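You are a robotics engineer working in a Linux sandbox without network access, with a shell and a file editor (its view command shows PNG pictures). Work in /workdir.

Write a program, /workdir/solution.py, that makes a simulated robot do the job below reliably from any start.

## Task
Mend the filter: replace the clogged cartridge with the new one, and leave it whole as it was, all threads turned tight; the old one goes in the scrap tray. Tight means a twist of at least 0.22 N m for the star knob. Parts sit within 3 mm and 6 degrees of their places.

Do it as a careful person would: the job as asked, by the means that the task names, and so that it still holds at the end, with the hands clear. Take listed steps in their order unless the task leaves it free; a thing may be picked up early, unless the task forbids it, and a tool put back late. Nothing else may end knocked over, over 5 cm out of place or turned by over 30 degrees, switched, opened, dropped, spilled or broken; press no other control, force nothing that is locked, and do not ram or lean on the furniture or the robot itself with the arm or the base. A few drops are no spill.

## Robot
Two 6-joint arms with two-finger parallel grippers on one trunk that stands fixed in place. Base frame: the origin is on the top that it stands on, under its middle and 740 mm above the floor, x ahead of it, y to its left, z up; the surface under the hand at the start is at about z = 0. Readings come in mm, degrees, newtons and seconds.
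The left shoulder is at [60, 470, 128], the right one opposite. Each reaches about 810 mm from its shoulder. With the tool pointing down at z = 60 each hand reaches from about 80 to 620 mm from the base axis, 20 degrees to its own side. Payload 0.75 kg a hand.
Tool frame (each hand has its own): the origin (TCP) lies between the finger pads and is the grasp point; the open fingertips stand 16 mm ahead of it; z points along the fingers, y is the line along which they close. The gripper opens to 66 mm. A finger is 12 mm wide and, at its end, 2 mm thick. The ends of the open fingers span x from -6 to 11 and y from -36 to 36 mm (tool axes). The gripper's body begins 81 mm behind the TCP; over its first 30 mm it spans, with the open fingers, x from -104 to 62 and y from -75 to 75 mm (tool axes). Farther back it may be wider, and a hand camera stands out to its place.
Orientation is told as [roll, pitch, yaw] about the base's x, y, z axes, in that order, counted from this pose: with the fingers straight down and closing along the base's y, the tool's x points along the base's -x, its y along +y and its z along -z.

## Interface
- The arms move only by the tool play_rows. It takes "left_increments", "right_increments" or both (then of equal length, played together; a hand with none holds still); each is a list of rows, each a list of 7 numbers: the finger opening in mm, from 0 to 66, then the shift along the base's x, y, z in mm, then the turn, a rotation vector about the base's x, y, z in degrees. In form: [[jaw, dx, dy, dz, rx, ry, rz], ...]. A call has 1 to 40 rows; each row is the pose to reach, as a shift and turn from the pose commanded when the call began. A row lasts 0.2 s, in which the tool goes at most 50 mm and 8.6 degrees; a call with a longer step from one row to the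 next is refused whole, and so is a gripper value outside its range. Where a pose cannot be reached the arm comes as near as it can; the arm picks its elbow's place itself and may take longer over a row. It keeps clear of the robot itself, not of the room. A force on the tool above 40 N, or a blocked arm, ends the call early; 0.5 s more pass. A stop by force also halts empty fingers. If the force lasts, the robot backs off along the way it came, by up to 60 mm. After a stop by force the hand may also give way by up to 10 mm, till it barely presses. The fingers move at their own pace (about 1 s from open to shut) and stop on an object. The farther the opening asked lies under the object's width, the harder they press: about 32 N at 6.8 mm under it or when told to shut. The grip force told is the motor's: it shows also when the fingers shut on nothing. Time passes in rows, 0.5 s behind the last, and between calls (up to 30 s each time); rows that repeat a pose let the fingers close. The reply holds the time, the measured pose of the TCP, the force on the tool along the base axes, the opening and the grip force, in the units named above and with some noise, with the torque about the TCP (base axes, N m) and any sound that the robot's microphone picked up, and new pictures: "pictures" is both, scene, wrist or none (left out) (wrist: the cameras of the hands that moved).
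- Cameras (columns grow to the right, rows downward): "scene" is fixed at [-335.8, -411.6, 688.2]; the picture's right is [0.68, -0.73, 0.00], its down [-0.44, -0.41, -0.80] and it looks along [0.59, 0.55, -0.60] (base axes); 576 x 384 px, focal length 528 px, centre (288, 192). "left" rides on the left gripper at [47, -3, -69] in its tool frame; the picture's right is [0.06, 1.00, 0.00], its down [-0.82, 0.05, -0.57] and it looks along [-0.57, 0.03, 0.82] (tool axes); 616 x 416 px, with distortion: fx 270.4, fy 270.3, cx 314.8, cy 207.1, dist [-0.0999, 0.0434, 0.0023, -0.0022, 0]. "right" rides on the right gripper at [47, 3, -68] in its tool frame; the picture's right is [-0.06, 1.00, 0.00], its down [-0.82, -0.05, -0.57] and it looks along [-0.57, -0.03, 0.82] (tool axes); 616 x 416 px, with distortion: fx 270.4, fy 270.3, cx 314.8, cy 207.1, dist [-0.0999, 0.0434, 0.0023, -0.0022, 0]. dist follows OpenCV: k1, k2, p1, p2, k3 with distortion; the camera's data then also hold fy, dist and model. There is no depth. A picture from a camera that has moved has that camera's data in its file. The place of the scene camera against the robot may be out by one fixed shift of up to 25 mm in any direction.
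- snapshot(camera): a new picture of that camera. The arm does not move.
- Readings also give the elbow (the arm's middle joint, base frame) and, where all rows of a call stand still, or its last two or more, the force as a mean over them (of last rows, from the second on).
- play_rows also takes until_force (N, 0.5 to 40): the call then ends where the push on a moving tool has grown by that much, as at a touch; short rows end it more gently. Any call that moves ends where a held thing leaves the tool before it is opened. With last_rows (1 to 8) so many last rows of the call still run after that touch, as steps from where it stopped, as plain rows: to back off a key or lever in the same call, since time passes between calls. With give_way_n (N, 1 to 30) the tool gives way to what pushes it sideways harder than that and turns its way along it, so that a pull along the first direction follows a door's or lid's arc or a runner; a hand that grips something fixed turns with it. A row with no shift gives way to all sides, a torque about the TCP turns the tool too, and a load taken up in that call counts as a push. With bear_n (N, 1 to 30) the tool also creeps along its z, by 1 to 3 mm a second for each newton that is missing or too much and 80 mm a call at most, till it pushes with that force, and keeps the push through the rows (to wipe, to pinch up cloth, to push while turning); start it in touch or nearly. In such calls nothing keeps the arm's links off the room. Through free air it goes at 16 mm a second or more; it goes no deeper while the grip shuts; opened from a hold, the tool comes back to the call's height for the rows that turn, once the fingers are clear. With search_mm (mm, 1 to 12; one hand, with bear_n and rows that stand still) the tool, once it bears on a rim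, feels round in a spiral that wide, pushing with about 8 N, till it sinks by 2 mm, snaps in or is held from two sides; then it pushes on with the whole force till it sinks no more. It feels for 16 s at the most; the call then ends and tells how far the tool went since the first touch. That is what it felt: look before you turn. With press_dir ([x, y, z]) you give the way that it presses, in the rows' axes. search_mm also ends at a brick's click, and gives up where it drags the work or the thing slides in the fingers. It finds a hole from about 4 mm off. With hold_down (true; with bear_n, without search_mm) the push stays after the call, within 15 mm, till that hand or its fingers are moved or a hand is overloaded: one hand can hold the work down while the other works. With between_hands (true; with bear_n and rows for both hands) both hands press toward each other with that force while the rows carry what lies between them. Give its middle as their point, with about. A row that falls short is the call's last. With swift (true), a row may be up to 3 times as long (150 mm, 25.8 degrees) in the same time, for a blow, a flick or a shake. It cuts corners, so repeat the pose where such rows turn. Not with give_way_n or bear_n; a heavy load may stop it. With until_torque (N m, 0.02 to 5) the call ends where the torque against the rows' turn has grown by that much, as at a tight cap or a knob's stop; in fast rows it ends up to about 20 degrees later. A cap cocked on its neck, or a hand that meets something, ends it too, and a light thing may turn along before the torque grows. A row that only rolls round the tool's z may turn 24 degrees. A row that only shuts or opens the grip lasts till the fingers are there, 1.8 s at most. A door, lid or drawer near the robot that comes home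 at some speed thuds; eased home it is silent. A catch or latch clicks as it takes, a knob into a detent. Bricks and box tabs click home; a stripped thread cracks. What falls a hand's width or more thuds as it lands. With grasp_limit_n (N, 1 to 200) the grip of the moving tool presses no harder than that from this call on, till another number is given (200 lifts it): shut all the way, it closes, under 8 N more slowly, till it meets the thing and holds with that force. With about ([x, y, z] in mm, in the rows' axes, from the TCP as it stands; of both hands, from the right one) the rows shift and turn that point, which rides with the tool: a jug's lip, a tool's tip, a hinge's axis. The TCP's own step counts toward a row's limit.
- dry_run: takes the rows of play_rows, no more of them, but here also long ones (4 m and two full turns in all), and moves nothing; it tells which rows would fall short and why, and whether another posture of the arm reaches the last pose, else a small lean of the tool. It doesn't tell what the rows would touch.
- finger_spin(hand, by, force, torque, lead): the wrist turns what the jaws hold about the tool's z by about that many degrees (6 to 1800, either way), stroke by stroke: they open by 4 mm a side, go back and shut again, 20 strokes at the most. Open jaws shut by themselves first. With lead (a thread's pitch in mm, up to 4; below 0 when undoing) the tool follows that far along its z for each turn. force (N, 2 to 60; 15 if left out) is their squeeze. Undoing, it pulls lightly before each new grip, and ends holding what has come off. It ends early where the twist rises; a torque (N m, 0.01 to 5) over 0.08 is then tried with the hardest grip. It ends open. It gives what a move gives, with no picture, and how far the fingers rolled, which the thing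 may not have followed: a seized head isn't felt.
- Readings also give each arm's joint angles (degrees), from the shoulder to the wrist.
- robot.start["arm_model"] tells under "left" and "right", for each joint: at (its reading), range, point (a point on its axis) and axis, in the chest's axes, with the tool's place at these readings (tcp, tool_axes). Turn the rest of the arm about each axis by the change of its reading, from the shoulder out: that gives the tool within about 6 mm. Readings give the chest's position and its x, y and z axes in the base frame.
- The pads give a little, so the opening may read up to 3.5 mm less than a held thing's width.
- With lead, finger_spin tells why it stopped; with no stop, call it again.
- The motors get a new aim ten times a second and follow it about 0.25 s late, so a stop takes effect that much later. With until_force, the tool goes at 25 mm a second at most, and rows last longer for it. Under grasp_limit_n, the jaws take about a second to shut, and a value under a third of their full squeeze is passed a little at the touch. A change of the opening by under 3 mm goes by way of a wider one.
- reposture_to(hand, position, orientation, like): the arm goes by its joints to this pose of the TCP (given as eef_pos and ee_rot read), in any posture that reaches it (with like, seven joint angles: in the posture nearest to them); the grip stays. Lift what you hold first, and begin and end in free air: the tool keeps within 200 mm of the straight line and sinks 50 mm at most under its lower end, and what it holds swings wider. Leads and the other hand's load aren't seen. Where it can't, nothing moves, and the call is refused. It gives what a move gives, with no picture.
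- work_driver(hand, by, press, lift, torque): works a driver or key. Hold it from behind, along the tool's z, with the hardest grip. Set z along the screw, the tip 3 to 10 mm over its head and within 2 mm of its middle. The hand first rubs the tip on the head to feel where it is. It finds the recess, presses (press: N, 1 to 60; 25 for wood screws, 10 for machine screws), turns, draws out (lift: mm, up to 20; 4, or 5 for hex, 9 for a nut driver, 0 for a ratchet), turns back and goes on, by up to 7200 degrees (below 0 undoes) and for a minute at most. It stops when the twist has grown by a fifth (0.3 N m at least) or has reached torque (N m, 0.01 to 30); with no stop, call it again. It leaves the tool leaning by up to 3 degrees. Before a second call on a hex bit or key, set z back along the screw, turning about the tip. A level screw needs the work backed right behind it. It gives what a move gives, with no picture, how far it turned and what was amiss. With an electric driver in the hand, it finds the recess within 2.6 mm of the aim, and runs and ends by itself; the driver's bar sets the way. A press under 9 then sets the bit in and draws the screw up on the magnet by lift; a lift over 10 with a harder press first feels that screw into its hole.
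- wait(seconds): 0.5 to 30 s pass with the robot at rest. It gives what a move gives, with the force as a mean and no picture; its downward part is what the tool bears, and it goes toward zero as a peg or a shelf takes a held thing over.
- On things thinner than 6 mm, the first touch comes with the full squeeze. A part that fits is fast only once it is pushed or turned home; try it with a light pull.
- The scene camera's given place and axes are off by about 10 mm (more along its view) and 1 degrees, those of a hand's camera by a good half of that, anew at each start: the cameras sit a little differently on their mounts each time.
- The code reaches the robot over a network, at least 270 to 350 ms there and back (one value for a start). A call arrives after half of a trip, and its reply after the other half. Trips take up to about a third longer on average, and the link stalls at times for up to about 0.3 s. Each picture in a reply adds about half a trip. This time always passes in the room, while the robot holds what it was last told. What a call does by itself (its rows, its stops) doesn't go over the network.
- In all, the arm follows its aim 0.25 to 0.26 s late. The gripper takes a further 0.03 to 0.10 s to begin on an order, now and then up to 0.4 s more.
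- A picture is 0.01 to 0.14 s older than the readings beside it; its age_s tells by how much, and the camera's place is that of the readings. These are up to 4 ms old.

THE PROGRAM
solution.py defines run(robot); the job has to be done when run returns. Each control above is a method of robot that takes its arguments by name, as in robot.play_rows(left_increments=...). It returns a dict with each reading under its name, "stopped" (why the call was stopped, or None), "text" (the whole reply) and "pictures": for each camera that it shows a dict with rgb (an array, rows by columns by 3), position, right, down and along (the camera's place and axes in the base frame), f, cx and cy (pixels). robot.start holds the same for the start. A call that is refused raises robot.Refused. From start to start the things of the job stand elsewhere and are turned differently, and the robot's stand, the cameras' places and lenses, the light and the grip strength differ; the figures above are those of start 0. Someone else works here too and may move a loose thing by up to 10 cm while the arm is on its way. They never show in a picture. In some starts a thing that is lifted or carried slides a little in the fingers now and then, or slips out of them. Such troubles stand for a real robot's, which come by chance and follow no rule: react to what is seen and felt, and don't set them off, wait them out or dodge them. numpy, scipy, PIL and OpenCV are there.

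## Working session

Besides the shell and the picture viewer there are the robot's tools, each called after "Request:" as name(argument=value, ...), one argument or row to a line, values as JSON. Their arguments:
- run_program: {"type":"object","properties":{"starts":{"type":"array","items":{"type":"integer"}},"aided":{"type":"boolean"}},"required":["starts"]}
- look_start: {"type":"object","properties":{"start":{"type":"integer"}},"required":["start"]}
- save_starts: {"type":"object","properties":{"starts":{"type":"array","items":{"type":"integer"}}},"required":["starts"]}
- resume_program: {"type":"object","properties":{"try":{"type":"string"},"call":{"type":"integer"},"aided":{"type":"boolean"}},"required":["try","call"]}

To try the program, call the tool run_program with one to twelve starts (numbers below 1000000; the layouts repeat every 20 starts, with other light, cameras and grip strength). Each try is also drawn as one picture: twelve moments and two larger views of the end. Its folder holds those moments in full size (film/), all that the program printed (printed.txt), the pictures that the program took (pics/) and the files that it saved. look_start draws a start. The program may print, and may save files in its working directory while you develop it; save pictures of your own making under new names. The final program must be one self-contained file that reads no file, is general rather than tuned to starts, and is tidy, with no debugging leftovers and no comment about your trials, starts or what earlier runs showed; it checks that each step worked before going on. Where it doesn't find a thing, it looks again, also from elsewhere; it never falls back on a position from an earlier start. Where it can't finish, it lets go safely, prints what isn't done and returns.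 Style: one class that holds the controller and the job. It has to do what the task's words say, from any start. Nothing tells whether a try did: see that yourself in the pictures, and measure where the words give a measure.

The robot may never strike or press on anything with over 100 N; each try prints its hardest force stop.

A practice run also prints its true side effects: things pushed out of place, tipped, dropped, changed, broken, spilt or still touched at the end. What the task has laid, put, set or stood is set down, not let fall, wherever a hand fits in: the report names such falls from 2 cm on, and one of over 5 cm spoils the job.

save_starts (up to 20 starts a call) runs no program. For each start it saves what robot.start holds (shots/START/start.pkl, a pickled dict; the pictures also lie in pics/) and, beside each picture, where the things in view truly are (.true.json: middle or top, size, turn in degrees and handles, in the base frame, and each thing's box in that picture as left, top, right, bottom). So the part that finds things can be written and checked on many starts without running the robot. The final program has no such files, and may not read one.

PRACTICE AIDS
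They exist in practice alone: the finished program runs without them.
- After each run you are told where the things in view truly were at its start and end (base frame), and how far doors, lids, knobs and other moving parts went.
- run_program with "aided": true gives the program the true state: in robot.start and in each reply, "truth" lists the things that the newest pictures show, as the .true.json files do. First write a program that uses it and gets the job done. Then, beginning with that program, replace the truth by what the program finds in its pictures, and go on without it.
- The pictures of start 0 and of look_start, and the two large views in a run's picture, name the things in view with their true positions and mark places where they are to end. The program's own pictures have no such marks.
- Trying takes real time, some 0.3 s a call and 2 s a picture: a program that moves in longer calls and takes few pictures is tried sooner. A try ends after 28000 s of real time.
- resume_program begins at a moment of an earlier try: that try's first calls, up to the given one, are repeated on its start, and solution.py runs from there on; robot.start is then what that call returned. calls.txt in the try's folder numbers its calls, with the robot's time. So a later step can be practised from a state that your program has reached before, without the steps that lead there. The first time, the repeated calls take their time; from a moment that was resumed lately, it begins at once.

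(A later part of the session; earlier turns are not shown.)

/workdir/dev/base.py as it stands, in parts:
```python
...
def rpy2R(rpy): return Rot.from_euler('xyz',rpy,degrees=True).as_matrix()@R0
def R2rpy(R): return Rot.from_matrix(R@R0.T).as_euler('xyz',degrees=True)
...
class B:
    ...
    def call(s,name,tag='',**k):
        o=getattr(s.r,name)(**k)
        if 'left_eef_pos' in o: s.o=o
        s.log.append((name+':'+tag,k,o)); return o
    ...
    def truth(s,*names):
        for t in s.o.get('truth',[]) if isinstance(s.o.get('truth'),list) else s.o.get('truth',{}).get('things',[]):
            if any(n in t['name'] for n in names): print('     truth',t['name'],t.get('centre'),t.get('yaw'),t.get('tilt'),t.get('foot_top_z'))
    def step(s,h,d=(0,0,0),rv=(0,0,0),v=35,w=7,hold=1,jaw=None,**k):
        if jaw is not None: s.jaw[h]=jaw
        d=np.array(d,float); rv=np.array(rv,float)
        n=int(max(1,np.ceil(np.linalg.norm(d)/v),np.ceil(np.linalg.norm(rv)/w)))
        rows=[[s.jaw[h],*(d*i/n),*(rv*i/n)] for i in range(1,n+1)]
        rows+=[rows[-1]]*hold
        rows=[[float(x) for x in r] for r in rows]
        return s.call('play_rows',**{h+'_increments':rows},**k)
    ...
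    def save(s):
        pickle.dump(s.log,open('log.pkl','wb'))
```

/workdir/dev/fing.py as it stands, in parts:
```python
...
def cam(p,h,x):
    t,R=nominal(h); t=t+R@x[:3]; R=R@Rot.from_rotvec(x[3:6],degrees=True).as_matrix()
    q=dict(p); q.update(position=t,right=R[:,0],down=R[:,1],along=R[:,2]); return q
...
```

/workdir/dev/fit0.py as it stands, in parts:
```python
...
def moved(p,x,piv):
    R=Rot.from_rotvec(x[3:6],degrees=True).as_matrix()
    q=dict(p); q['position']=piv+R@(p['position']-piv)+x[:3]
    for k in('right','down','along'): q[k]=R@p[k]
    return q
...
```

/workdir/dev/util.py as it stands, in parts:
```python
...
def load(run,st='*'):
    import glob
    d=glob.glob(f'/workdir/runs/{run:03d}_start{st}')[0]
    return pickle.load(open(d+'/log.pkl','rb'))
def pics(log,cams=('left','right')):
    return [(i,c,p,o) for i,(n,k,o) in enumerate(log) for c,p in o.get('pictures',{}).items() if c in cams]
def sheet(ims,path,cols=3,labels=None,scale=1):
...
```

```bash
cd /workdir/dev; cat > kin.py <<'EOF'
from fit0 import *
import fing
IDX=[0,1,3,4,5,6]
def fk(am,q,chest):
    R=np.eye(3);t=np.zeros(3);ax=[];pt=[]
    for j,i in enumerate(IDX):
        a=np.array(am['axis'][i]);a/=np.linalg.norm(a);p=np.array(am['point'][i])
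        ax.append(R@a);pt.append(R@p+t+chest)
        Rj=Rot.from_rotvec(a*(q[j]-am['at'][i]),degrees=True).as_matrix()
        t=t+R@(p-Rj@p);R=R@Rj
    return R@am['tcp']+t+chest,R@np.array(am['tool_axes']).T,np.array(ax),np.array(pt)
if __name__=='__main__':
  S,g,cams,fs=pickle.load(open('fit1.pkl','rb')); V,MX=pickle.load(open('fing.pkl','rb'))
  for st,h in cams:
    d=load(3,st)[0][2]; am=d['arm_model'][h]; ch=np.array(d['chest position'])
    SS=[s for s in S if (s['st'],s['h'])==(st,h) and s['n'][0]>25 and s['n'][1]>25]
    obs=[]
    for s in SS:
        q=np.array(s['o'][h+'_joint angles'])[IDX]; t,R,ax,pt=fk(am,q,ch); c=moved(s['p'],s['x1'],s['piv'])
        Rr=rpy2R(s['o'][h+'_ee_rot'])
        obs.append((q,t,R,s['piv'],Rr,c['position']+[0,0,1.5],np.c_[c['right'],c['down'],c['along']],ax,pt))
    def res(v):
        m=fing.cam({},h,v[6:12]); mt=m['position']; mR=np.c_[m['right'],m['down'],m['along']]; r=[]
        for q,t,R,tr,Rr,ct,cR,ax,pt in obs:
            t2,R2,_,_=fk(am,q+v[:6],ch); t2=tr+t2-t+v[12:15]; R2=R2@R.T@Rr
            Ro=cR@mR.T; to=ct-Ro@mt
            r.append(np.r_[to-t2,Rot.from_matrix(Ro@R2.T).as_rotvec(degrees=True)])
        return np.array(r)
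    m0=MX[(st,h)]
    rr=least_squares(lambda v:np.r_[(res(v)/[.5,.5,.5,.2,.2,.2]).ravel(),(v[6:12]-m0)/fing.SIG,v[:6]/5,v[12:]/10],np.r_[np.zeros(6),m0,0,0,0],loss='soft_l1')
    print(st,h,len(obs),'fk-read',np.std([o[1]-o[3] for o in obs],0),'dq',rr.x[:6],'mount-fing',rr.x[6:12]-m0,'shift',rr.x[12:],'rms',np.median(np.abs(res(rr.x)),0)*1.5)
    if st in(3,):
        for s,a,b in zip(SS,res(np.r_[np.zeros(6),m0,0,0,0]),res(rr.x)): print('   ',s['n'],a,b,np.array(s['o'][h+'_joint angles'])[IDX].round())
EOF
python3 kin.py
```

```text
0 left 11 fk-read [0.21 0.17 0.27] dq [-1.23  0.21 -1.16  3.47  0.8   0.97] mount-fing [ 0.14  0.3  -1.2   0.29 -0.08 -0.09] shift [-1.61  3.33 -3.56] rms [0.32 0.47 0.66 0.11 0.1  0.11]
0 right 12 fk-read [0.15 0.18 0.22] dq [-1.65  0.08 -0.33  5.29  0.91  3.05] mount-fing [-0.29  0.6  -1.33  0.27  0.03  0.08] shift [ 1.78 -5.19 -3.08] rms [0.21 0.51 0.39 0.13 0.06 0.06]
3 left 12 fk-read [0.2  0.2  0.27] dq [ 0.76  0.   -0.77 -2.65 -0.28 -0.06] mount-fing [ 0.3  -0.54 -0.12  0.32 -0.17 -0.13] shift [-2.89 -2.36 -3.41] rms [0.71 0.63 0.53 0.17 0.1  0.11]
    (np.int64(70), np.int64(67)) [ 2.43 -3.62  0.35 -0.13 -2.52 -0.51] [ 0.85  0.01 -0.09 -0.04 -0.    0.01] [74.  6. 78.  0. 93.  0.]
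    (np.int64(42), np.int64(71)) [ 0.66 -3.37  0.61 -0.09 -2.57 -0.4 ] [-0.16  0.49 -0.07  0.   -0.04  0.12] [75. 15. 69.  0. 89. -0.]
    (np.int64(53), np.int64(70)) [-0.77 -4.52  0.51 -0.4  -2.43 -0.14] [-0.18 -0.35  0.12  0.11 -0.02  0.08] [ 75.  29.  48.  -1. 103.  60.]
    (np.int64(65), np.int64(71)) [ 1.12 -3.82  0.21 -0.18 -2.7  -0.21] [ 0.28 -0.08  0.16 -0.24  0.12 -0.  ] [ 74.  30.  47.   1. 105. -60.]
    (np.int64(47), np.int64(70)) [-0.23 -3.56  0.54 -0.27 -2.53 -0.26] [-0.32  0.11  0.19 -0.17 -0.05  0.02] [ 75.  30.  49.  -1. 102.  -0.]
    (np.int64(63), np.int64(59)) [ 1.43 -3.27 -1.35 -1.24 -2.47 -1.21] [-0.12  1.45 -2.25 -1.15  0.07 -0.08] [75. -1. 98. -0. 72.  0.]
    (np.int64(76), np.int64(62)) [-0.77 -8.43  1.66  0.5  -2.3  -1.86] [-1.02 -2.65  0.34  0.62  0.13 -0.08] [ 74. -17. 127.   0.  46.  -0.]
    (np.int64(77), np.int64(58)) [ -0.29 -10.36   3.54   0.56  -2.29  -1.71] [-1.42 -4.88  2.15  0.68  0.15  0.03] [ 75. -31. 139.   0.  46.   0.]
    (np.int64(74), np.int64(68)) [ 1.62 -6.46  2.45 -0.87 -1.84 -1.73] [ 0.6   0.43  1.56  0.07  0.34 -0.15] [ 89.  -7. 114.  -4.  70.  40.]
    (np.int64(75), np.int64(60)) [ 2.98 -3.   -0.57  0.8  -2.77 -1.24] [-0.35 -0.07 -0.73  0.12 -0.09 -0.17] [ 61.  -1.  97.   1.  85. -43.]
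    (np.int64(79), np.int64(62)) [ 3.57 -3.83 -0.45 -0.17 -2.59 -0.51] [ 1.19 -0.42 -0.37 -0.09 -0.06  0.03] [ 74.  -2.  87.  -1. 106.  -1.]
    (np.int64(30), np.int64(70)) [ 1.56 -2.27  0.89 -0.14 -2.58 -0.34] [ 0.59  1.22 -0.48 -0.04 -0.06  0.07] [75.  0. 80. -0. 79.  0.]
3 right 12 fk-read [0.25 0.21 0.25] dq [-0.36 -0.08 -0.54  0.99  0.38  0.39] mount-fing [-0.29  1.35 -2.7   0.32  0.23  0.18] shift [-0.08 -0.69 -4.72] rms [0.63 0.24 0.28 0.13 0.08 0.08]
    (np.int64(79), np.int64(65)) [-0.87 -1.5   1.57  0.3   1.27 -0.63] [ 0.43 -0.16  0.17  0.01 -0.01 -0.02] [74.  6. 78.  0. 94.  0.]
    (np.int64(46), np.int64(72)) [-0.8  -1.62  1.34  0.31  1.29 -0.65] [ 0.2  -0.04 -0.09  0.02 -0.01 -0.05] [74. 15. 69.  0. 90. -0.]
    (np.int64(55), np.int64(69)) [ 0.1  -1.6   1.31  0.26  0.82 -0.57] [-0.09 -0.13 -0.2   0.2  -0.06 -0.05] [ 74.  29.  49.   1. 103. -60.]
    (np.int64(70), np.int64(72)) [-1.49 -0.84  1.47  0.59  1.34 -0.61] [-0.28  0.06  0.07 -0.11  0.11 -0.06] [ 75.  30.  47.  -1. 105.  60.]
    (np.int64(49), np.int64(69)) [-0.76 -1.73  1.26  0.39  1.19 -0.52] [-0.17 -0.23 -0.29  0.12 -0.05  0.02] [ 74.  30.  48.   1. 103.   0.]
    (np.int64(77), np.int64(63)) [-1.18 -1.11  1.42  0.32  1.37 -0.76] [-0.07 -0.16  0.14  0.02  0.04  0.05] [74. -1. 98.  0. 72.  0.]
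    (np.int64(75), np.int64(53)) [-1.2  -0.53  1.46 -0.02  1.5  -0.86] [-0.57  0.56  0.67 -0.33  0.15  0.05] [ 74. -17. 127.   0.  45.  -0.]
    (np.int64(78), np.int64(65)) [-1.66 -1.67 -1.53  1.14  1.46 -0.82] [-0.56 -0.62 -2.21  0.83  0.09  0.06] [ 74. -31. 139.   0.  46.   0.]
    (np.int64(77), np.int64(31)) [-0.71  0.46  1.37  0.18  0.9  -0.82] [-0.41  0.31  0.02 -0.15 -0.1   0.16] [ 60.  -7. 114.   4.  70. -41.]
    (np.int64(80), np.int64(60)) [-1.49 -0.27  2.    0.28  1.5  -0.83] [0.48 0.15 0.73 0.   0.1  0.04] [88. -1. 97. -1. 85. 43.]
    (np.int64(79), np.int64(63)) [-0.68 -0.45  1.44  0.32  1.21 -0.68] [0.76 0.   0.1  0.06 0.02 0.03] [ 74.  -2.  87.   1. 106.   0.]
    (np.int64(36), np.int64(69)) [-0.89 -2.1   0.76  0.37  1.37 -0.59] [ 0.49  0.25 -0.38  0.05  0.   -0.14] [74.  0. 80.  0. 80. -0.]
6 left 11 fk-read [0.2  0.19 0.18] dq [ 0.75  0.74 -1.31 -3.02  1.32 -3.32] mount-fing [-0.38  0.38 -0.82  0.42  0.04  0.1 ] shift [-0.77 -4.04 -6.59] rms [0.41 0.86 0.25 0.22 0.14 0.11]
6 right 10 fk-read [0.21 0.16 0.16] dq [ 0.29  0.16 -0.76 -0.67  0.03 -2.69] mount-fing [-0.12  0.55 -1.76  0.13  0.17  0.08] shift [-1.22 -0.08 -5.56] rms [0.59 0.4  0.42 0.03 0.1  0.12]
9 left 12 fk-read [0.25 0.27 0.2 ] dq [ 0.35  0.13 -1.5  -0.95  0.28  4.59] mount-fing [ 0.36  0.53 -1.44  0.25 -0.18 -0.2 ] shift [-2.47 -0.6  -6.82] rms [0.36 0.72 0.6  0.18 0.07 0.11]
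9 right 12 fk-read [0.19 0.21 0.2 ] dq [-0.45 -0.08 -0.89  1.37  1.81 -5.12] mount-fing [-0.52  0.34 -0.99  0.26  0.34  0.17] shift [ 4.59 -2.44 -4.98] rms [0.49 0.35 0.34 0.18 0.12 0.1 ]
11 left 11 fk-read [0.22 0.15 0.35] dq [-1.63 -0.06 -1.72  4.4   2.06  1.83] mount-fing [-0.09 -0.91 -0.06  0.22 -0.1  -0.1 ] shift [ 0.35  2.08 -8.81] rms [0.15 1.23 0.98 0.14 0.06 0.13]
11 right 12 fk-read [0.19 0.12 0.18] dq [-1.09 -0.13 -0.92  2.91  0.26  1.33] mount-fing [-0.39  0.74 -1.34  0.36  0.28  0.23] shift [-2.02 -2.73 -4.04] rms [0.96 0.25 0.46 0.16 0.09 0.1 ]
14 left 11 fk-read [0.16 0.14 0.21] dq [-0.95  0.22 -0.67  2.8   1.18 -1.94] mount-fing [ 0.04  0.22 -1.31  0.21 -0.    0.03] shift [ 1.6   3.09 -3.56] rms [0.24 0.44 0.3  0.11 0.11 0.06]
14 right 8 fk-read [0.19 0.25 0.26] dq [ 1.26  1.57 -2.67 -2.51  2.89 -0.67] mount-fing [-0.74  1.31 -1.39  0.02 -0.16 -0.09] shift [ 3.37 -0.39 -8.73] rms [0.5  0.65 0.57 0.18 0.21 0.1 ]
```

```bash
cd /workdir/dev; cat > kin2.py <<'EOF'
from kin import *
S,g,cams,fs=pickle.load(open('fit1.pkl','rb')); V,MX=pickle.load(open('fing.pkl','rb'))
for st,h in cams:
    d=load(3,st)[0][2]; am=d['arm_model'][h]; ch=np.array(d['chest position'])
    SS=[s for s in S if (s['st'],s['h'])==(st,h) and s['n'][0]>25 and s['n'][1]>25]
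    obs=[]
    for s in SS:
        q=np.array(s['o'][h+'_joint angles'])[IDX]; t,R,ax,pt=fk(am,q,ch); c=moved(s['p'],s['x1'],s['piv'])
        obs.append((s['c'],s['piv'],rpy2R(s['o'][h+'_ee_rot']),c['position']+[0,0,1.5],np.c_[c['right'],c['down'],c['along']],ax,pt))
    def res(v):
        m=fing.cam({},h,v[6:12]); mt=m['position']; mR=np.c_[m['right'],m['down'],m['along']]; r=[]
        for c,tr,Rr,ct,cR,ax,pt in obs:
            t2=tr+np.radians(np.r_[v[:3],v[15:17],0])@np.cross(ax,tr-pt)+v[12:15]; R2=Rot.from_rotvec(v[:6]@ax,degrees=True).as_matrix()@Rr
            Ro=cR@mR.T; to=ct-Ro@mt; w=Rot.from_matrix(Ro@R2.T).as_rotvec()
            r.append(np.r_[to-t2+np.cross(w,[*c,130]-t2),np.degrees(w)])
        return np.array(r)
    m0=MX[(st,h)]
    rr=least_squares(lambda v:np.r_[(res(v)/[.3,.3,.3,.2,.2,.2]).ravel(),(v[6:12]-m0)/fing.SIG,v[:6]/5,v[12:]/10],np.r_[np.zeros(6),m0,0,0,0,0,0],loss='soft_l1')
    print(st,h,'dq',rr.x[:6],'b45',rr.x[15:],'m-f',rr.x[6:12]-m0,'sh',rr.x[12:15],'rms',np.median(np.abs(res(rr.x)),0)*1.5)
EOF
python3 kin2.py
```

```text
0 left dq [-1.   -0.15 -1.61  3.33  1.62  1.21] b45 [1.92 1.84] m-f [ 0.47 -0.26 -0.79  0.26 -0.16 -0.06] sh [-3.86 -1.1  -7.64] rms [0.41 0.5  0.22 0.13 0.09 0.08]
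0 right dq [-1.7   0.05 -0.47  5.25  1.11  2.96] b45 [5.68 1.36] m-f [-0.38  1.17 -2.25  0.31  0.08  0.1 ] sh [ 3.21 -3.97 -4.28] rms [0.16 0.39 0.26 0.13 0.07 0.07]
3 left dq [ 0.81 -0.1  -1.15 -2.92  0.2  -0.07] b45 [-4.02  0.42] m-f [ 1.04 -0.12 -0.75  0.34 -0.27 -0.3 ] sh [-7.16 -5.5  -6.61] rms [0.33 0.69 0.19 0.28 0.15 0.11]
3 right dq [-0.27  0.1  -0.58  0.86  0.12  0.42] b45 [0.23 0.71] m-f [-0.85  1.69 -2.54  0.46  0.26  0.25] sh [-2.32  0.51 -3.54] rms [0.18 0.21 0.2  0.13 0.13 0.05]
6 left dq [ 0.86  0.43 -1.31 -2.9   1.67 -3.21] b45 [-3.1   1.72] m-f [-0.71  0.4  -0.72  0.44  0.1   0.1 ] sh [ 0.77 -5.72 -8.66] rms [0.26 0.76 0.3  0.22 0.19 0.08]
6 right dq [ 0.26  0.04 -0.68 -0.78  0.11 -2.73] b45 [-1.14  0.43] m-f [-0.49  0.29 -1.75  0.11  0.22  0.14] sh [-2.42  2.63 -5.82] rms [0.2  0.31 0.33 0.07 0.06 0.1 ]
9 left dq [ 0.39 -0.18 -1.28 -1.05  0.36  4.6 ] b45 [-2.03  0.58] m-f [ 0.83  1.27 -2.19  0.24 -0.21 -0.28] sh [-5.79 -3.64 -8.95] rms [0.37 0.64 0.17 0.23 0.06 0.07]
9 right dq [-0.41 -0.08 -0.84  1.37  1.62 -5.09] b45 [0.42 2.4 ] m-f [-1.15  0.8  -1.5   0.33  0.36  0.15] sh [ 1.37  0.5  -5.19] rms [0.25 0.26 0.31 0.2  0.09 0.1 ]
11 left dq [-1.43 -0.26 -1.85  4.42  2.49  1.95] b45 [2.82 2.51] m-f [-0.08  0.17 -1.61  0.17 -0.1  -0.  ] sh [ -2.85  -0.75 -12.13] rms [0.17 0.58 0.32 0.1  0.1  0.14]
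11 right dq [-0.88 -0.14 -0.92  2.78  0.26  1.5 ] b45 [1.82 0.73] m-f [-1.13  1.28 -2.11  0.4   0.32  0.27] sh [-4.21 -0.07 -4.7 ] rms [0.24 0.23 0.14 0.18 0.13 0.07]
14 left dq [-0.94  0.14 -0.52  2.7   1.02 -1.96] b45 [3.14 1.3 ] m-f [ 0.24  0.42 -1.54  0.23 -0.09 -0.02] sh [ 2.99  2.25 -3.28] rms [0.2  0.22 0.21 0.11 0.06 0.04]
14 right dq [ 0.79  0.81 -2.08 -2.28  2.87 -1.1 ] b45 [-1.3   3.39] m-f [-0.38  1.96 -1.05  0.17 -0.29 -0.18] sh [  4.34   3.69 -11.22] rms [0.26 0.68 0.32 0.17 0.2  0.13]
```

```bash
cd /workdir/dev; cat > base2.py <<'EOF'
import sys
IDX=[0,1,3,4,5,6]
CAL={'left':([-1.23,0.21,-1.16,3.47,0.8,0.97],[-1.61,3.33,-3.56]),'right':([-1.65,0.08,-0.33,5.29,0.91,3.05],[1.78,-5.19,-3.08])}
def fk(am,q):
    R=np.eye(3);t=np.zeros(3)
    for j,i in enumerate(IDX):
        a=np.array(am['axis'][i]);a/=np.linalg.norm(a);p=np.array(am['point'][i])
        Rj=Rot.from_rotvec(a*(q[j]-am['at'][i]),degrees=True).as_matrix()
        t=t+R@(p-Rj@p);R=R@Rj
    return R@am['tcp']+t,R@np.array(am['tool_axes']).T
_out=open('out.txt','w')
def print(*a):
    _out.write(' '.join(str(x) for x in a)+'\n'); _out.flush()
class C(B):
    def pose(s,h):
        t,R=B.pose(s,h); q=np.array(s.o[h+'_joint angles'])[IDX]
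        t1,R1=fk(AM[h],q); t2,R2=fk(AM[h],q+CAL[h][0])
        return t+t2-t1+CAL[h][1],Rot.from_matrix(R2@R1.T@R).as_matrix()
    def show(s,h,tag='',*names):
        o=s.o; t,R=s.pose(h)
        print(len(s.log)-1,tag,'t',o['clock'],h[0],t.round(1),R2rpy(R).round(1),'F',o[h+'_contact_force'],'T',o[h+'_wrist_torque'],'w',o[h+'_gripper_width'],o[h+'_gripper_force'],'stop',o['stopped'])
        ex={k:v for k,v in o.items() if not k.startswith(('left_','right_','chest')) and k not in('text','clock','truth','pictures','stopped','arm_model') and 'joints allow' not in k}
        if ex: print('      ',ex)
        s.truth(*names)
    def move(s,h,p,rpy,it=1,pictures=None,tol=.7,**k):
        R=rpy2R(rpy) if np.ndim(rpy)==1 else rpy
        E=[]
        for i in range(it):
            p0,Rm=s.pose(h)
            o=s.step(h,np.array(p)-p0,Rot.from_matrix(R@Rm.T).as_rotvec(degrees=True),**k)
            p0,Rm=s.pose(h); E.append((p0-p).round(1))
            if np.abs(p0-p).max()<tol or o['stopped']: break
        print('   err',*E,o['stopped'])
        if pictures: s.call('snapshot',camera=h)
        return o
EOF
python3 -c "
import pickle
print('AM=',pickle.load(open('../shots/0/start.pkl','rb'))['arm_model'])" >> base2.py
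cat > e3.py <<'EOF'
def run(robot):
    b=C(robot); h='right'
    try:
        b.move('left',[190,100,150],[0,-35,-71])
        b.move(h,[240,-50,205],[0,0,60],it=3,pictures=1)
        b.move(h,[240,-50,166],[0,0,60],it=5,v=10,pictures=1,jaw=56); b.show(h,'at knob','knob')
        b.step(h,jaw=0,hold=0); b.step(h,hold=2,pictures='wrist'); b.show(h,'shut','knob')
        b.call('snapshot',camera='left')
        for k in range(6):
            b.step(h,rv=[0,0,5 if k<4 else 20],w=5); b.show(h,'turn','knob','bowl')
        for k in range(6):
            o=b.call('finger_spin',hand=h,by=-360,lead=-2,force=25); b.show(h,'spin','knob','cover')
            b.call('snapshot',camera='left')
            if o[h+'_gripper_force']>5: break
        b.call('snapshot',camera='right')
    finally:
        b.save()
EOF
cat base.py base2.py e3.py > ../solution.py
```

```text
(no output)
```

Request:
run_program(
  starts=[0],
  aided=true,
)

```text
start 0: the program ran to its end; ended at 328 s after 33 calls; force stops 0; side effects: none; picture: runs/004_start0/film.png
truly, at the start (base frame, mm): new cartridge middle [225.0, -269.0, 45.0], turned -105.0 degrees; filter cover middle [240.0, -50.0, 110.0], turned -90.0 degrees; star knob middle [240.0, -50.0, 157.0], turned -90.0 degrees; filter scrap top [150.0, 224.0, 4.0], turned -55.0 degrees; oil filter bowl middle [240.0, -50.0, 78.0], turned -90.0 degrees; scrap tray middle [150.0, 224.0, 18.0], turned -55.0 degrees; oil filter leaflet middle [535.0, -46.0, 133.0], turned -102.0 degrees
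truly, at the end (base frame, mm): new cartridge middle [225.0, -269.0, 45.0], turned -105.0 degrees; filter cover middle [241.0, -50.0, 110.0], turned -1.0 degrees; star knob middle [240.0, -50.0, 163.0], turned -55.0 degrees; filter scrap top [150.0, 224.0, 4.0], turned -55.0 degrees; oil filter bowl middle [240.0, -50.0, 78.0], turned -90.0 degrees; scrap tray middle [150.0, 224.0, 18.0], turned -55.0 degrees; oil filter leaflet middle [535.0, -46.0, 133.0], turned -102.0 degrees
```

```bash
cd /workdir; cat runs/004_start0/out.txt
```

```text
   err [ 5.5  1.2 -0.4] None
   err [-0.9 -6.8 -2.5] [ 1.1  0.5 -0.6] [ 0.6  0.1 -0.3] None
   err [0.4 2.7 3.5] [-0.8  0.3 -2.9] [-0.8  0.2 -3. ] [-0.7 -0.1 -3.1] [ 0.3 -1.3 -2.6] None
11 at knob t 15.8 r [240.3 -51.3 163.4] [-0.2  0.5 60. ] F [2.5, 3.8, 0.1] T [-0.12, 0.04, -0.02] w 56.1 0.0 stop None
     truth star knob [240.0, -50.0, 157.0] -90.0 0 [142.0, 172.0]
13 shut t 19.6 r [239.2 -50.4 163.7] [-0.   0.3 60.1] F [0.9, 5.5, 0.1] T [-0.28, 0.01, 0.02] w 36.9 31.6 stop None
     truth star knob [240.0, -50.0, 157.0] -90.0 0 [142.0, 172.0]
15 turn t 21.4 r [239.3 -50.5 163.8] [-0.   0.3 64.2] F [0.6, 4.0, 0.2] T [-0.32, -0.42, -0.13] w 36.9 32.1 stop None
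     truth star knob [240.0, -50.0, 157.0] -86.0 0 [142.0, 172.0]
     truth oil filter bowl [240.0, -50.0, 78.0] -90.0 0 [0.0, 156.0]
16 turn t 22.6 r [239.5 -50.6 163.8] [ 0.2 -0.1 69.7] F [-0.2, 3.8, 0.1] T [-0.4, -0.44, -0.09] w 36.9 31.5 stop None
     truth star knob [240.0, -50.0, 157.0] -80.0 0 [142.0, 172.0]
     truth oil filter bowl [240.0, -50.0, 78.0] -90.0 0 [0.0, 156.0]
17 turn t 23.8 r [239.6 -50.6 163.9] [ 0.5 -0.5 74.9] F [0.0, 3.9, -0.3] T [-0.38, -0.53, -0.05] w 36.9 31.9 stop None
     truth star knob [240.0, -50.0, 157.0] -75.0 0 [142.0, 172.0]
     truth oil filter bowl [240.0, -50.0, 78.0] -90.0 0 [0.0, 156.0]
18 turn t 25.0 r [239.7 -50.8 163.9] [ 0.7 -1.1 79.6] F [1.3, 3.7, 1.7] T [-0.38, 0.0, -0.06] w 36.9 31.5 stop None
     truth star knob [240.0, -50.0, 157.0] -71.0 0 [142.0, 172.0]
     truth oil filter bowl [240.0, -50.0, 78.0] -90.0 0 [0.0, 156.0]
19 turn t 26.8 r [240.3 -51.1 164. ] [ 1.  -2.8 99.5] F [-0.3, 3.4, 0.4] T [-0.35, -0.08, -0.03] w 36.9 32.1 stop None
     truth star knob [240.0, -50.0, 157.0] -51.0 0 [142.0, 172.0]
     truth oil filter bowl [240.0, -50.0, 78.0] -90.0 0 [0.0, 156.0]
20 turn t 28.6 r [240.9 -51.2 164.2] [  0.7  -5.3 119.1] F [2.6, 5.6, 0.5] T [-0.41, 0.16, 0.0] w 36.9 31.8 stop None
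     truth star knob [240.0, -50.0, 157.0] -31.0 0 [142.0, 172.0]
     truth oil filter bowl [240.0, -50.0, 78.0] -90.0 0 [0.0, 156.0]
21 spin t 107.4 r [239.4 -50.2 147.3] [  -5.2   -1.  -155.2] F [-0.7, -2.0, -0.5] T [0.01, -0.03, -0.03] w 65.7 0.1 stop None
       {'fingers rolled': -344.0, 'strokes': 7}
     truth filter cover [239.0, -49.0, 110.0] 10.0 0 [77.0, 142.0]
     truth star knob [240.0, -50.0, 158.0] -74.0 0 [143.0, 173.0]
23 spin t 148.8 r [239.  -50.5 149.3] [  -4.7   -0.8 -156.2] F [-1.6, -2.6, -1.8] T [0.13, -0.11, 0.02] w 65.7 0.0 stop None
       {'fingers rolled': -360.0, 'strokes': 3}
     truth filter cover [239.0, -49.0, 110.0] 8.0 0 [77.0, 142.0]
     truth star knob [240.0, -50.0, 160.0] -84.0 0 [145.0, 175.0]
25 spin t 196.1 r [237.3 -50.2 150.2] [  -4.1   -1.3 -158. ] F [-0.1, 0.8, 0.4] T [-0.05, 0.01, -0.04] w 65.7 0.1 stop None
       {'fingers rolled': -360.0, 'strokes': 3}
     truth filter cover [239.0, -49.0, 110.0] 6.0 0 [77.0, 142.0]
     truth star knob [240.0, -50.0, 161.0] -87.0 0 [146.0, 176.0]
27 spin t 243.5 r [239.  -49.3 145.9] [  -3.    -1.6 -161.9] F [-1.0, -3.2, -2.2] T [0.15, -0.05, -0.01] w 66.0 0.0 stop None
       {'fingers rolled': -360.0, 'strokes': 3}
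     truth filter cover [240.0, -49.0, 110.0] 3.0 0 [77.0, 142.0]
     truth star knob [240.0, -50.0, 162.0] -154.0 0 [147.0, 177.0]
29 spin t 279.0 r [238.4 -49.5 147.5] [  -2.9   -1.8 -163.4] F [0.6, 0.8, 0.6] T [-0.01, 0.0, -0.02] w 58.3 0.1 stop None
       {'fingers rolled': -360.0, 'strokes': 3}
     truth filter cover [240.0, -49.0, 110.0] 1.0 0 [77.0, 142.0]
     truth star knob [240.0, -50.0, 163.0] 83.0 0 [148.0, 178.0]
31 spin t 326.8 r [238.3 -50.1 146.9] [  -2.2   -2.1 -165.4] F [0.0, 0.7, -0.6] T [0.03, 0.0, 0.02] w 66.0 0.0 stop None
       {'fingers rolled': -360.0, 'strokes': 3}
     truth filter cover [241.0, -50.0, 110.0] -1.0 0 [77.0, 142.0]
     truth star knob [240.0, -50.0, 163.0] -55.0 0 [148.0, 178.0]
```

```bash
cd /workdir/dev; cat > fric.py <<'EOF'
from kin import *
def ik(am,t,R,q,ch):
    q=q.copy()
    for _ in range(5):
        t0,R0,ax,pt=fk(am,q,ch); J=np.r_[np.radians(np.cross(ax,t0-pt)).T,ax.T]
        q+=np.linalg.solve(J,np.r_[t-t0,Rot.from_matrix(R@R0.T).as_rotvec(degrees=True)])
    return q
def track(log,h,t0=None):
    d=log[0][2]; am=d['arm_model'][h]; ch=np.array(d['chest position']); q=np.array(am['at'])[IDX]
    R=rpy2R([0,0,0]); t=np.array(d[h+'_eef_pos'])+[0,0,4.5]; out=[]
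    for n,k,o in log[1:]:
        if h+'_increments' not in k or not n.startswith('play'): continue
        r=np.array(k[h+'_increments'][-1]); t=t+r[1:4]; R=Rot.from_rotvec(r[4:],degrees=True).as_matrix()@R
        qn=np.array(o[h+'_joint angles'])[IDX]; qc=ik(am,t,R,qn,ch)
        t0,R0,ax,pt=fk(am,qn,ch); tau=np.cross(ax,t0-pt)@o[h+'_contact_force']/1000+ax@o[h+'_wrist_torque']
        out.append((qn-q,qn-qc,tau,qn)); q=qn
    return out
if __name__=='__main__':
  np.set_printoptions(formatter={'float':lambda x:'%6.2f'%x})
  for a,b,c,q in track(load(2),'right')[:21]: print(a,b,c)
  print()
  for a,b,c,q in track(load(3,9),'right'): print(a,b,c)
  print()
  for a,b,c,q in track(load(4),'right')[:9]: print(a,b,c)
EOF
python3 fric.py
```

```text
[ 22.13  14.88 -13.33  -0.11  -2.15  22.09] [  0.06   0.20   0.67  -0.08   0.11  -0.37] [ -0.14   0.68   1.78   0.01   1.17   0.00]
[ -0.20   0.10  -0.10   0.20   0.00   0.10] [  0.08   0.06   1.13  -0.17   0.01  -0.41] [ -0.33   0.74   2.08  -0.18   1.47  -0.01]
[  0.00   0.50  -0.90   0.00   0.10   0.10] [ -0.03   0.36   0.61  -0.20   0.03  -0.43] [ -0.27   0.79   1.93  -0.15   1.17  -0.01]
[  6.50  -3.20  13.60   0.00  -9.50   6.30] [  0.01   1.91  -0.47  -0.15   0.35  -0.35] [  0.39  -0.27  -2.25   0.23  -1.55  -0.00]
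[  0.00  -1.40   0.80   0.00  -0.10   0.00] [  0.09   1.82  -0.48  -0.10   0.48  -0.27] [ -0.25  -0.29  -1.88  -0.13  -1.26  -0.00]
[  0.00   0.00   0.00   0.00  -0.10   0.00] [  0.16   1.80  -0.51  -0.10   0.43  -0.30] [  0.05   0.20  -1.68   0.00  -1.41   0.01]
[-17.00  -8.20   7.00   1.70   2.40 -86.10] [  0.01   1.14   0.15  -0.02  -0.09   0.19] [ -0.05  -0.05  -2.09  -0.02  -1.69  -0.01]
[  1.00  -0.90   1.50  -1.40  -1.50  -0.30] [ -0.13   0.97   0.31   0.25   0.17  -0.36] [ -0.20   0.11  -1.57  -0.02  -1.08   0.00]
[  0.00  -0.10   0.30  -0.20  -0.60   0.40] [ -0.22   0.76   0.61   0.33  -0.08  -0.53] [  0.32  -0.10  -1.64   0.20  -1.03  -0.02]
[  4.80   3.30   1.80  -0.30  -5.70   4.90] [ -0.08   0.34  -0.33   0.25   0.45  -0.32] [ -0.36  -0.84  -0.65  -0.13   0.07  -0.01]
[  0.00   0.30   1.00   0.00  -0.80   0.00] [  0.15  -0.02   0.05  -0.01   0.12  -0.08] [ -0.29  -0.69  -0.94  -0.11  -0.19   0.02]
[ -0.40   0.30   0.10   0.20   0.00  -0.40] [ -0.10  -0.01   0.52   0.00  -0.17  -0.32] [  0.15   0.10   0.68   0.02   0.33   0.01]
[  0.40  11.90 -22.50   0.00  10.90   0.30] [ -0.05   0.16   1.11  -0.01  -0.43  -0.37] [  0.08   0.94   2.48   0.07   1.58  -0.00]
[  0.10   0.30  -1.40  -0.10   0.70   0.20] [ -0.04   0.64   0.36  -0.03  -0.16  -0.24] [ -0.20  -0.48  -0.68  -0.08  -0.25   0.01]
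[  0.00   0.00   0.10   0.00   0.00   0.00] [  0.15   1.16  -0.33  -0.14   0.22  -0.08] [  0.03  -0.87  -1.78   0.05  -1.12   0.03]
[  0.20  -0.50   5.20  -1.10  -3.80  69.90] [  0.00   1.23   0.20  -0.23   0.07  -0.44] [ -0.04   0.18  -0.43  -0.02  -0.56  -0.03]
[  0.00  -0.20   0.20   0.90  -0.50   0.20] [  0.35   1.54   0.21  -0.57   0.35  -0.19] [  0.03  -0.61  -2.48  -0.02  -1.68  -0.00]
[ -0.50  -0.40   0.10   0.60  -0.40  -0.30] [  0.16   1.42   0.34  -0.31   0.15  -0.21] [ -0.31  -0.12  -2.52  -0.19  -1.98   0.01]
[  0.70  -0.20  -0.60  -1.70   1.10  60.10] [ -0.14   0.62   0.65   0.04   0.09  -0.73] [  0.24   0.72   1.50   0.20   0.80   0.00]
[ -0.20   0.00   0.00   1.00  -0.50   0.30] [  0.18   0.34   0.24  -0.43   0.51  -0.37] [  0.15   0.24   0.98  -0.02   0.82  -0.00]
[ -0.50   0.10   0.20   0.60  -0.60  -0.30] [ -0.02   0.15   0.01  -0.24   0.43  -0.30] [ -0.09  -0.87  -0.79  -0.08  -0.06   0.02]

[-31.01 -32.00  31.40   0.45  -0.53 -31.04] [  0.25   0.70  -0.46  -0.17   0.02   0.24] [  0.21   0.11  -1.16   0.14  -0.88   0.03]
[ 59.80  21.20 -10.70   0.10  -9.60 -19.20] [ -0.31   0.05   0.71   0.19   0.39   0.02] [  0.03   0.42   1.58  -0.05   0.96   0.05]
[  0.40  11.30 -10.40  -0.40  -1.50  -0.10] [ -0.26  -0.45   1.44   0.30   0.16  -0.16] [ -0.23   0.30   1.76  -0.06   1.28   0.00]
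[ -0.30   7.60  -7.40   0.90   0.20 -60.00] [ -0.08   0.34   0.57   0.23   0.27   0.07] [ -0.06   0.54   1.74   0.04   1.04  -0.00]
[  0.60   0.10  -0.40  -1.80   1.30 120.50] [ -0.07   0.05   0.99   0.05  -0.42   0.04] [  0.15   0.59   1.87   0.10   1.08   0.00]
[ -0.40   0.10   0.70   1.50  -1.10 -60.00] [  0.10   1.02   0.43   0.09  -0.11   0.49] [  0.18   0.48  -0.27   0.06  -0.61  -0.00]
[  0.30 -27.20  38.80  -0.60 -23.00  -0.60] [  0.43   0.70   0.30   0.15   0.06   0.27] [  0.00  -0.15  -1.84   0.07  -0.95   0.01]
[ -0.50 -17.10  25.20  -0.10 -22.90   0.10] [  0.39   0.46  -0.03  -0.13   0.51   0.30] [ -0.00  -0.34  -1.32  -0.08  -0.49  -0.05]
[  0.20 -16.20  10.80  -0.10   4.70   0.30] [  0.43  -0.11  -0.05  -0.27   0.20   0.48] [  0.10  -0.35  -1.45  -0.01  -0.92  -0.05]
[-18.00  27.90 -22.00   4.20  17.10 -44.10] [ -0.18  -0.29   0.94   0.48   0.11  -0.05] [ -0.04   0.49   1.73  -0.03   0.62   0.02]
[ 34.00   5.40 -15.80  -4.80  14.30  89.80] [  0.05  -0.25   0.83  -0.09   0.11   0.21] [  0.18   0.47   1.46   0.14   0.46  -0.02]
[-15.80  -1.00  -8.90   1.30  19.60 -45.40] [  0.20   0.50   1.12   0.12  -0.47   0.51] [  0.17   0.60   0.57   0.17  -0.30  -0.02]
[ -0.40   2.20  -7.70  -0.60 -25.10  -1.10] [ -0.15  -0.10   0.87   0.10   0.48  -0.22] [ -0.07   0.24   1.35  -0.06   0.96  -0.01]
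[-58.20 -14.90   8.80  -0.40  25.60  21.30] [ -0.09  -0.00   0.75   0.14  -0.02  -0.17] [ -0.06   0.18   1.31   0.02   0.39   0.01]

[ 17.83  14.08  -1.43  -2.31 -16.65 -45.11] [ -0.03  -0.07   1.22   0.13   0.11  -0.04] [ -0.06   0.51   1.91  -0.04   1.38  -0.05]
[  1.30   3.40  -5.70  -2.80   4.40  -0.60] [ -0.12  -0.24   1.39   0.09  -0.50  -0.04] [ -0.23   0.61   1.79   0.07   1.13   0.02]
[  0.20   0.30  -0.50  -0.10   0.80   0.00] [ -0.06  -0.11   1.25   0.10  -0.36  -0.53] [ -0.57   0.81   2.17  -0.08   1.33  -0.02]
[  0.10   0.00   6.70   0.00  -7.20   1.40] [  0.00   0.18   0.10   0.05   0.05  -0.35] [  0.03  -0.70  -0.88  -0.06  -0.25  -0.01]
[  0.00   0.00   1.20   0.00  -0.60  -0.40] [  0.09   0.55   0.07   0.01   0.08  -0.03] [  0.40  -0.54  -1.28   0.09  -0.66   0.02]
[  0.00   0.00   0.00   0.00   0.00  -0.60] [  0.18   0.79   0.25   0.03  -0.03  -0.19] [ -0.12  -0.34  -0.55  -0.08  -0.31   0.03]
[  0.00   0.00   0.10  -0.10   0.10   0.20] [  0.26   1.00   0.58  -0.01  -0.09  -0.16] [  0.10   0.53  -0.42   0.07  -0.69  -0.00]
[ -0.10   0.00  -0.10   0.00   0.20  -0.10] [  0.27   1.18   0.78  -0.07  -0.04  -0.19] [ -0.38   0.25  -0.89  -0.20  -0.76   0.01]
[  0.10  -0.10   0.10   0.10  -0.10   0.00] [  0.37   1.08   0.88   0.03  -0.14  -0.19] [  0.26   0.75  -0.75   0.06  -0.85  -0.03]
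```

```bash
cd /workdir/dev; cat >> base2.py <<'EOF'
def roll(b,h,deg,dz=0,w=20,**k):
    ax=-rpy2R(b.o[h+'_ee_rot'])[:,2] if not hasattr(b,'ax') else b.ax
    b.ax=ax
    return b.step(h,d=ax*dz,rv=ax*deg,w=w,**k)
EOF
cat > e4.py <<'EOF'
def run(robot):
    b=C(robot); h='right'
    try:
        b.call('snapshot',camera='left')
        for k in range(5):
            roll(b,h,1); b.show(h,'turn','knob')
        roll(b,h,115); b.show(h,'turn','knob')
        for k in range(14):
            b.step(h,jaw=54,hold=0)
            roll(b,h,-300,hold=0); b.show(h,'back')
            b.step(h,jaw=0,hold=0)
            roll(b,h,300,hold=0); b.show(h,'turn','knob')
            z=b.pose(h)[0][2]
            b.step(h,[0,0,14],v=7); b.show(h,'pull','knob')
            if b.pose(h)[0][2]>z+3.5: break
            b.step(h,[0,0,-12.8],v=7)
        b.call('snapshot',camera='left')
        b.move(h,[240,-50,200],[0,0,180],it=1,v=5,pictures=1); b.show(h,'up','knob','cover')
        b.call('snapshot',camera='left')
    finally:
        b.save()
EOF
cat base.py base2.py e4.py > ../solution.py; cat ../runs/004_start0/calls.txt | sed -n 10,15p
```

```text
10 15.8 s play_rows
11 16.1 s snapshot
12 18.1 s play_rows
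13 19.6 s play_rows
14 20.0 s snapshot
15 21.4 s play_rows
```

Request:
resume_program(
  try="004_start0",
  call=13,
  aided=true,
)

```text
start 0: the program ran to its end; ended at 143 s after 58 calls; force stops 0; side effects: filter knob is still touched; picture: runs/005_start0/film.png
truly, at the start (base frame, mm): new cartridge middle [225.0, -269.0, 45.0], turned -105.0 degrees; filter cover middle [240.0, -50.0, 110.0], turned -90.0 degrees; star knob middle [240.0, -50.0, 157.0], turned -90.0 degrees; filter scrap top [150.0, 224.0, 4.0], turned -55.0 degrees; oil filter bowl middle [240.0, -50.0, 78.0], turned -90.0 degrees; scrap tray middle [150.0, 224.0, 18.0], turned -55.0 degrees; oil filter leaflet middle [535.0, -46.0, 133.0], turned -102.0 degrees
truly, at the end (base frame, mm): new cartridge middle [225.0, -269.0, 45.0], turned -105.0 degrees; filter cover middle [238.0, -52.0, 110.0], turned -89.0 degrees; star knob middle [242.0, -52.0, 180.0], turned 68.0 degrees; filter scrap top [150.0, 224.0, 4.0], turned -55.0 degrees; oil filter bowl middle [238.0, -52.0, 78.0], turned -89.0 degrees; scrap tray middle [150.0, 224.0, 18.0], turned -55.0 degrees; oil filter leaflet middle [535.0, -46.0, 133.0], turned -102.0 degrees
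```

```bash
cd /workdir; ls runs; cat runs/005*/out.txt
```

```text
002_start0
003_start0
003_start11
003_start14
003_start3
003_start6
003_start9
004_start0
005_start0
2 turn t 21.4 r [239.5 -50.4 163.9] [-0.   0.3 60.2] F [1.0, 3.4, -0.7] T [-0.1, -0.38, -0.11] w 36.9 31.5 stop None
     truth star knob [240.0, -50.0, 157.0] -90.0 0 [142.0, 172.0]
3 turn t 22.6 r [239.5 -50.5 163.9] [ 0.   0.3 61.1] F [0.0, 4.1, 0.8] T [-0.24, -0.41, -0.16] w 36.9 32.2 stop None
     truth star knob [240.0, -50.0, 157.0] -89.0 0 [142.0, 172.0]
4 turn t 23.8 r [239.5 -50.5 164. ] [ 0.   0.3 62.2] F [0.9, 3.6, 0.0] T [-0.21, -0.4, -0.12] w 36.9 32.2 stop None
     truth star knob [240.0, -50.0, 157.0] -88.0 0 [142.0, 172.0]
5 turn t 25.0 r [239.5 -50.5 164. ] [ 0.   0.3 63.3] F [0.3, 4.3, -0.4] T [-0.22, -0.44, -0.13] w 36.9 32.1 stop None
     truth star knob [240.0, -50.0, 157.0] -87.0 0 [142.0, 172.0]
6 turn t 26.2 r [239.5 -50.5 164. ] [ 0.1  0.3 64.5] F [0.6, 3.8, -0.7] T [-0.26, -0.43, -0.12] w 36.9 31.6 stop None
     truth star knob [240.0, -50.0, 157.0] -86.0 0 [142.0, 172.0]
7 turn t 28.5 r [240.2 -50.1 164.9] [  1.8  -2.6 179.7] F [-0.7, -2.1, -7.0] T [0.58, -0.15, -0.02] w 36.9 32.2 stop None
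     truth star knob [239.0, -51.0, 157.0] 29.0 0 [142.0, 172.0]
9 back t 34.1 r [243.8 -53.6 172.4] [  -0.2   -3.3 -111.3] F [-1.8, -6.1, -1.6] T [0.04, -0.03, -0.02] w 53.9 0.1 stop None
       {'right hand out of reach, approached as far as the arm can': 'row 16 (row 16: joint 6 at its end (1 is at the shoulder); short by 2.0 mm and 8.0 degrees)'}
11 turn t 39.4 r [237.  -50.5 172.6] [   0.8   -2.7 -171.5] F [-4.5, -5.4, -0.8] T [0.07, -0.15, -0.04] w 37.5 32.3 stop None
     truth star knob [239.0, -51.0, 158.0] -25.0 0 [143.0, 173.0]
12 pull t 40.8 r [237.  -50.4 172.9] [   2.1   -3.7 -170.8] F [-3.9, -6.2, -17.2] T [0.52, -0.02, -0.01] w 37.5 32.7 stop None
     truth star knob [239.0, -51.0, 158.0] -23.0 0 [143.0, 173.0]
15 back t 47.8 r [242.6 -52.9 173.1] [   0.    -3.2 -111.2] F [-2.0, -2.4, -1.1] T [0.01, -0.03, -0.02] w 54.2 0.1 stop None
17 turn t 53.5 r [237.5 -50.6 173.4] [   0.8   -2.7 -171.6] F [-4.7, -5.5, 0.7] T [0.64, -0.13, -0.01] w 42.5 31.9 stop None
     truth star knob [239.0, -51.0, 159.0] -117.0 0 [144.0, 174.0]
18 pull t 54.9 r [237.7 -50.8 173.9] [   2.2   -3.6 -171.1] F [-3.5, -6.2, -16.9] T [0.62, -0.17, -0.03] w 42.5 32.0 stop None
     truth star knob [238.0, -51.0, 159.0] -116.0 0 [144.0, 174.0]
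21 back t 61.6 r [243.  -53.2 174.9] [   0.1   -3.1 -111.2] F [-1.6, -5.6, -1.1] T [0.13, -0.07, 0.03] w 54.2 0.1 stop None
23 turn t 67.5 r [239.2 -50.6 175. ] [   0.8   -2.4 -172. ] F [-2.7, -4.3, -0.3] T [0.08, -0.25, -0.08] w 37.2 26.2 stop None
     truth star knob [239.0, -51.0, 160.0] 159.0 0 [145.0, 175.0]
24 pull t 68.9 r [239.4 -50.8 175.4] [   2.    -3.3 -171.4] F [-2.7, -3.0, -16.4] T [0.54, -0.21, -0.05] w 37.2 27.0 stop None
     truth star knob [238.0, -52.0, 160.0] 159.0 0 [145.0, 175.0]
27 back t 75.5 r [242.8 -52.7 175.5] [   0.    -3.3 -111.1] F [-0.9, -5.2, -2.7] T [0.14, -0.06, 0.01] w 54.2 0.1 stop None
29 turn t 81.4 r [238.8 -51.3 175.2] [   1.1   -2.8 -171.5] F [-4.3, -6.3, -1.1] T [0.17, -0.26, -0.03] w 41.5 29.8 stop None
     truth star knob [238.0, -52.0, 161.0] 78.0 0 [146.0, 176.0]
30 pull t 82.8 r [239.  -50.9 175.5] [   2.4   -3.9 -171.1] F [-4.4, -7.2, -16.3] T [0.41, -0.15, -0.03] w 41.9 30.3 stop None
     truth star knob [238.0, -52.0, 161.0] 79.0 0 [146.0, 176.0]
33 back t 89.9 r [241.8 -52.7 176.9] [   0.    -3.3 -111.1] F [-1.9, -5.6, -0.9] T [0.05, -0.08, 0.01] w 54.2 0.1 stop None
35 turn t 95.6 r [238.3 -51.4 176.8] [   0.8   -2.8 -171.9] F [-4.2, -4.2, 0.2] T [0.03, -0.16, -0.07] w 42.5 31.2 stop None
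     truth star knob [238.0, -52.0, 162.0] 3.0 0 [147.0, 177.0]
36 pull t 97.1 r [238.6 -51.2 177.2] [   2.    -3.5 -171.5] F [-3.7, -6.2, -17.1] T [0.64, -0.16, -0.03] w 42.5 32.2 stop None
     truth star knob [238.0, -52.0, 162.0] 4.0 0 [147.0, 177.0]
39 back t 103.7 r [242.8 -53.2 178.3] [   0.    -3.2 -111.2] F [-2.0, -4.8, -1.5] T [0.14, -0.11, 0.0] w 54.6 0.0 stop None
41 turn t 109.4 r [238.3 -51.4 179. ] [   0.8   -2.7 -171.9] F [-3.2, -3.7, -0.3] T [-0.37, -0.27, -0.07] w 41.2 29.9 stop None
     truth star knob [238.0, -52.0, 163.0] -100.0 0 [148.0, 178.0]
42 pull t 110.8 r [238.4 -51.2 179.3] [   1.9   -3.4 -171.4] F [-3.5, -6.1, -16.8] T [0.41, -0.11, -0.02] w 41.2 29.5 stop None
     truth star knob [238.0, -52.0, 163.0] -99.0 0 [148.0, 178.0]
45 back t 117.9 r [242.8 -53.8 179.5] [  -0.1   -3.2 -111.1] F [-2.7, -7.1, -3.3] T [0.09, -0.08, 0.01] w 53.9 0.2 stop None
47 turn t 124.0 r [238.  -51.3 179.4] [   1.    -2.9 -171.5] F [-5.7, -9.2, 0.7] T [0.42, -0.2, -0.05] w 42.5 32.3 stop None
     truth star knob [238.0, -52.0, 164.0] -175.0 0 [149.0, 179.0]
48 pull t 125.4 r [238.3 -51.1 179.8] [   2.1   -3.8 -171.1] F [-4.6, -6.8, -17.5] T [0.58, -0.11, 0.0] w 42.5 32.0 stop None
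     truth star knob [238.0, -52.0, 164.0] -175.0 0 [149.0, 179.0]
51 back t 132.5 r [242.8 -52.9 180. ] [   0.    -3.2 -111.2] F [-1.6, -4.2, -2.4] T [0.03, -0.06, 0.01] w 53.6 0.0 stop None
53 turn t 138.4 r [239.5 -51.  181. ] [   0.7   -2.8 -171.7] F [-1.5, -2.9, -0.4] T [0.15, 0.0, 0.0] w 41.9 31.0 stop None
     truth star knob [239.0, -51.0, 165.0] 77.0 3 [149.0, 182.0]
54 pull t 139.8 r [242.7 -52.2 194.2] [   0.9   -2.5 -171.4] F [-1.9, -6.0, -3.4] T [0.18, -0.02, 0.05] w 41.9 31.5 stop None
     truth star knob [242.0, -53.0, 179.0] 77.0 3 [162.0, 195.0]
   err [ 2.1 -1.  -5.4] None
57 up t 141.6 r [242.1 -51.  194.6] [  1.8  -0.7 179.9] F [-1.7, -4.0, -2.1] T [0.0, 0.03, 0.04] w 41.9 31.8 stop None
     truth filter cover [238.0, -52.0, 110.0] -89.0 0 [77.0, 142.0]
     truth star knob [242.0, -52.0, 179.0] 68.0 3 [163.0, 196.0]
```

```bash
cd /workdir/dev; python3 -c "
from util import *
P=pics(load(5))
print([(i,c) for i,c,p,o in P])
sheet([P[k][2]['rgb'][::-1,::-1][20:330,150:460] for k in (0,1,-3,-2,-1)],'/tmp/a.png',3,scale=2)
"
```

```text
[(0, 'right'), (1, 'left'), (55, 'left'), (57, 'right'), (58, 'left')]
```

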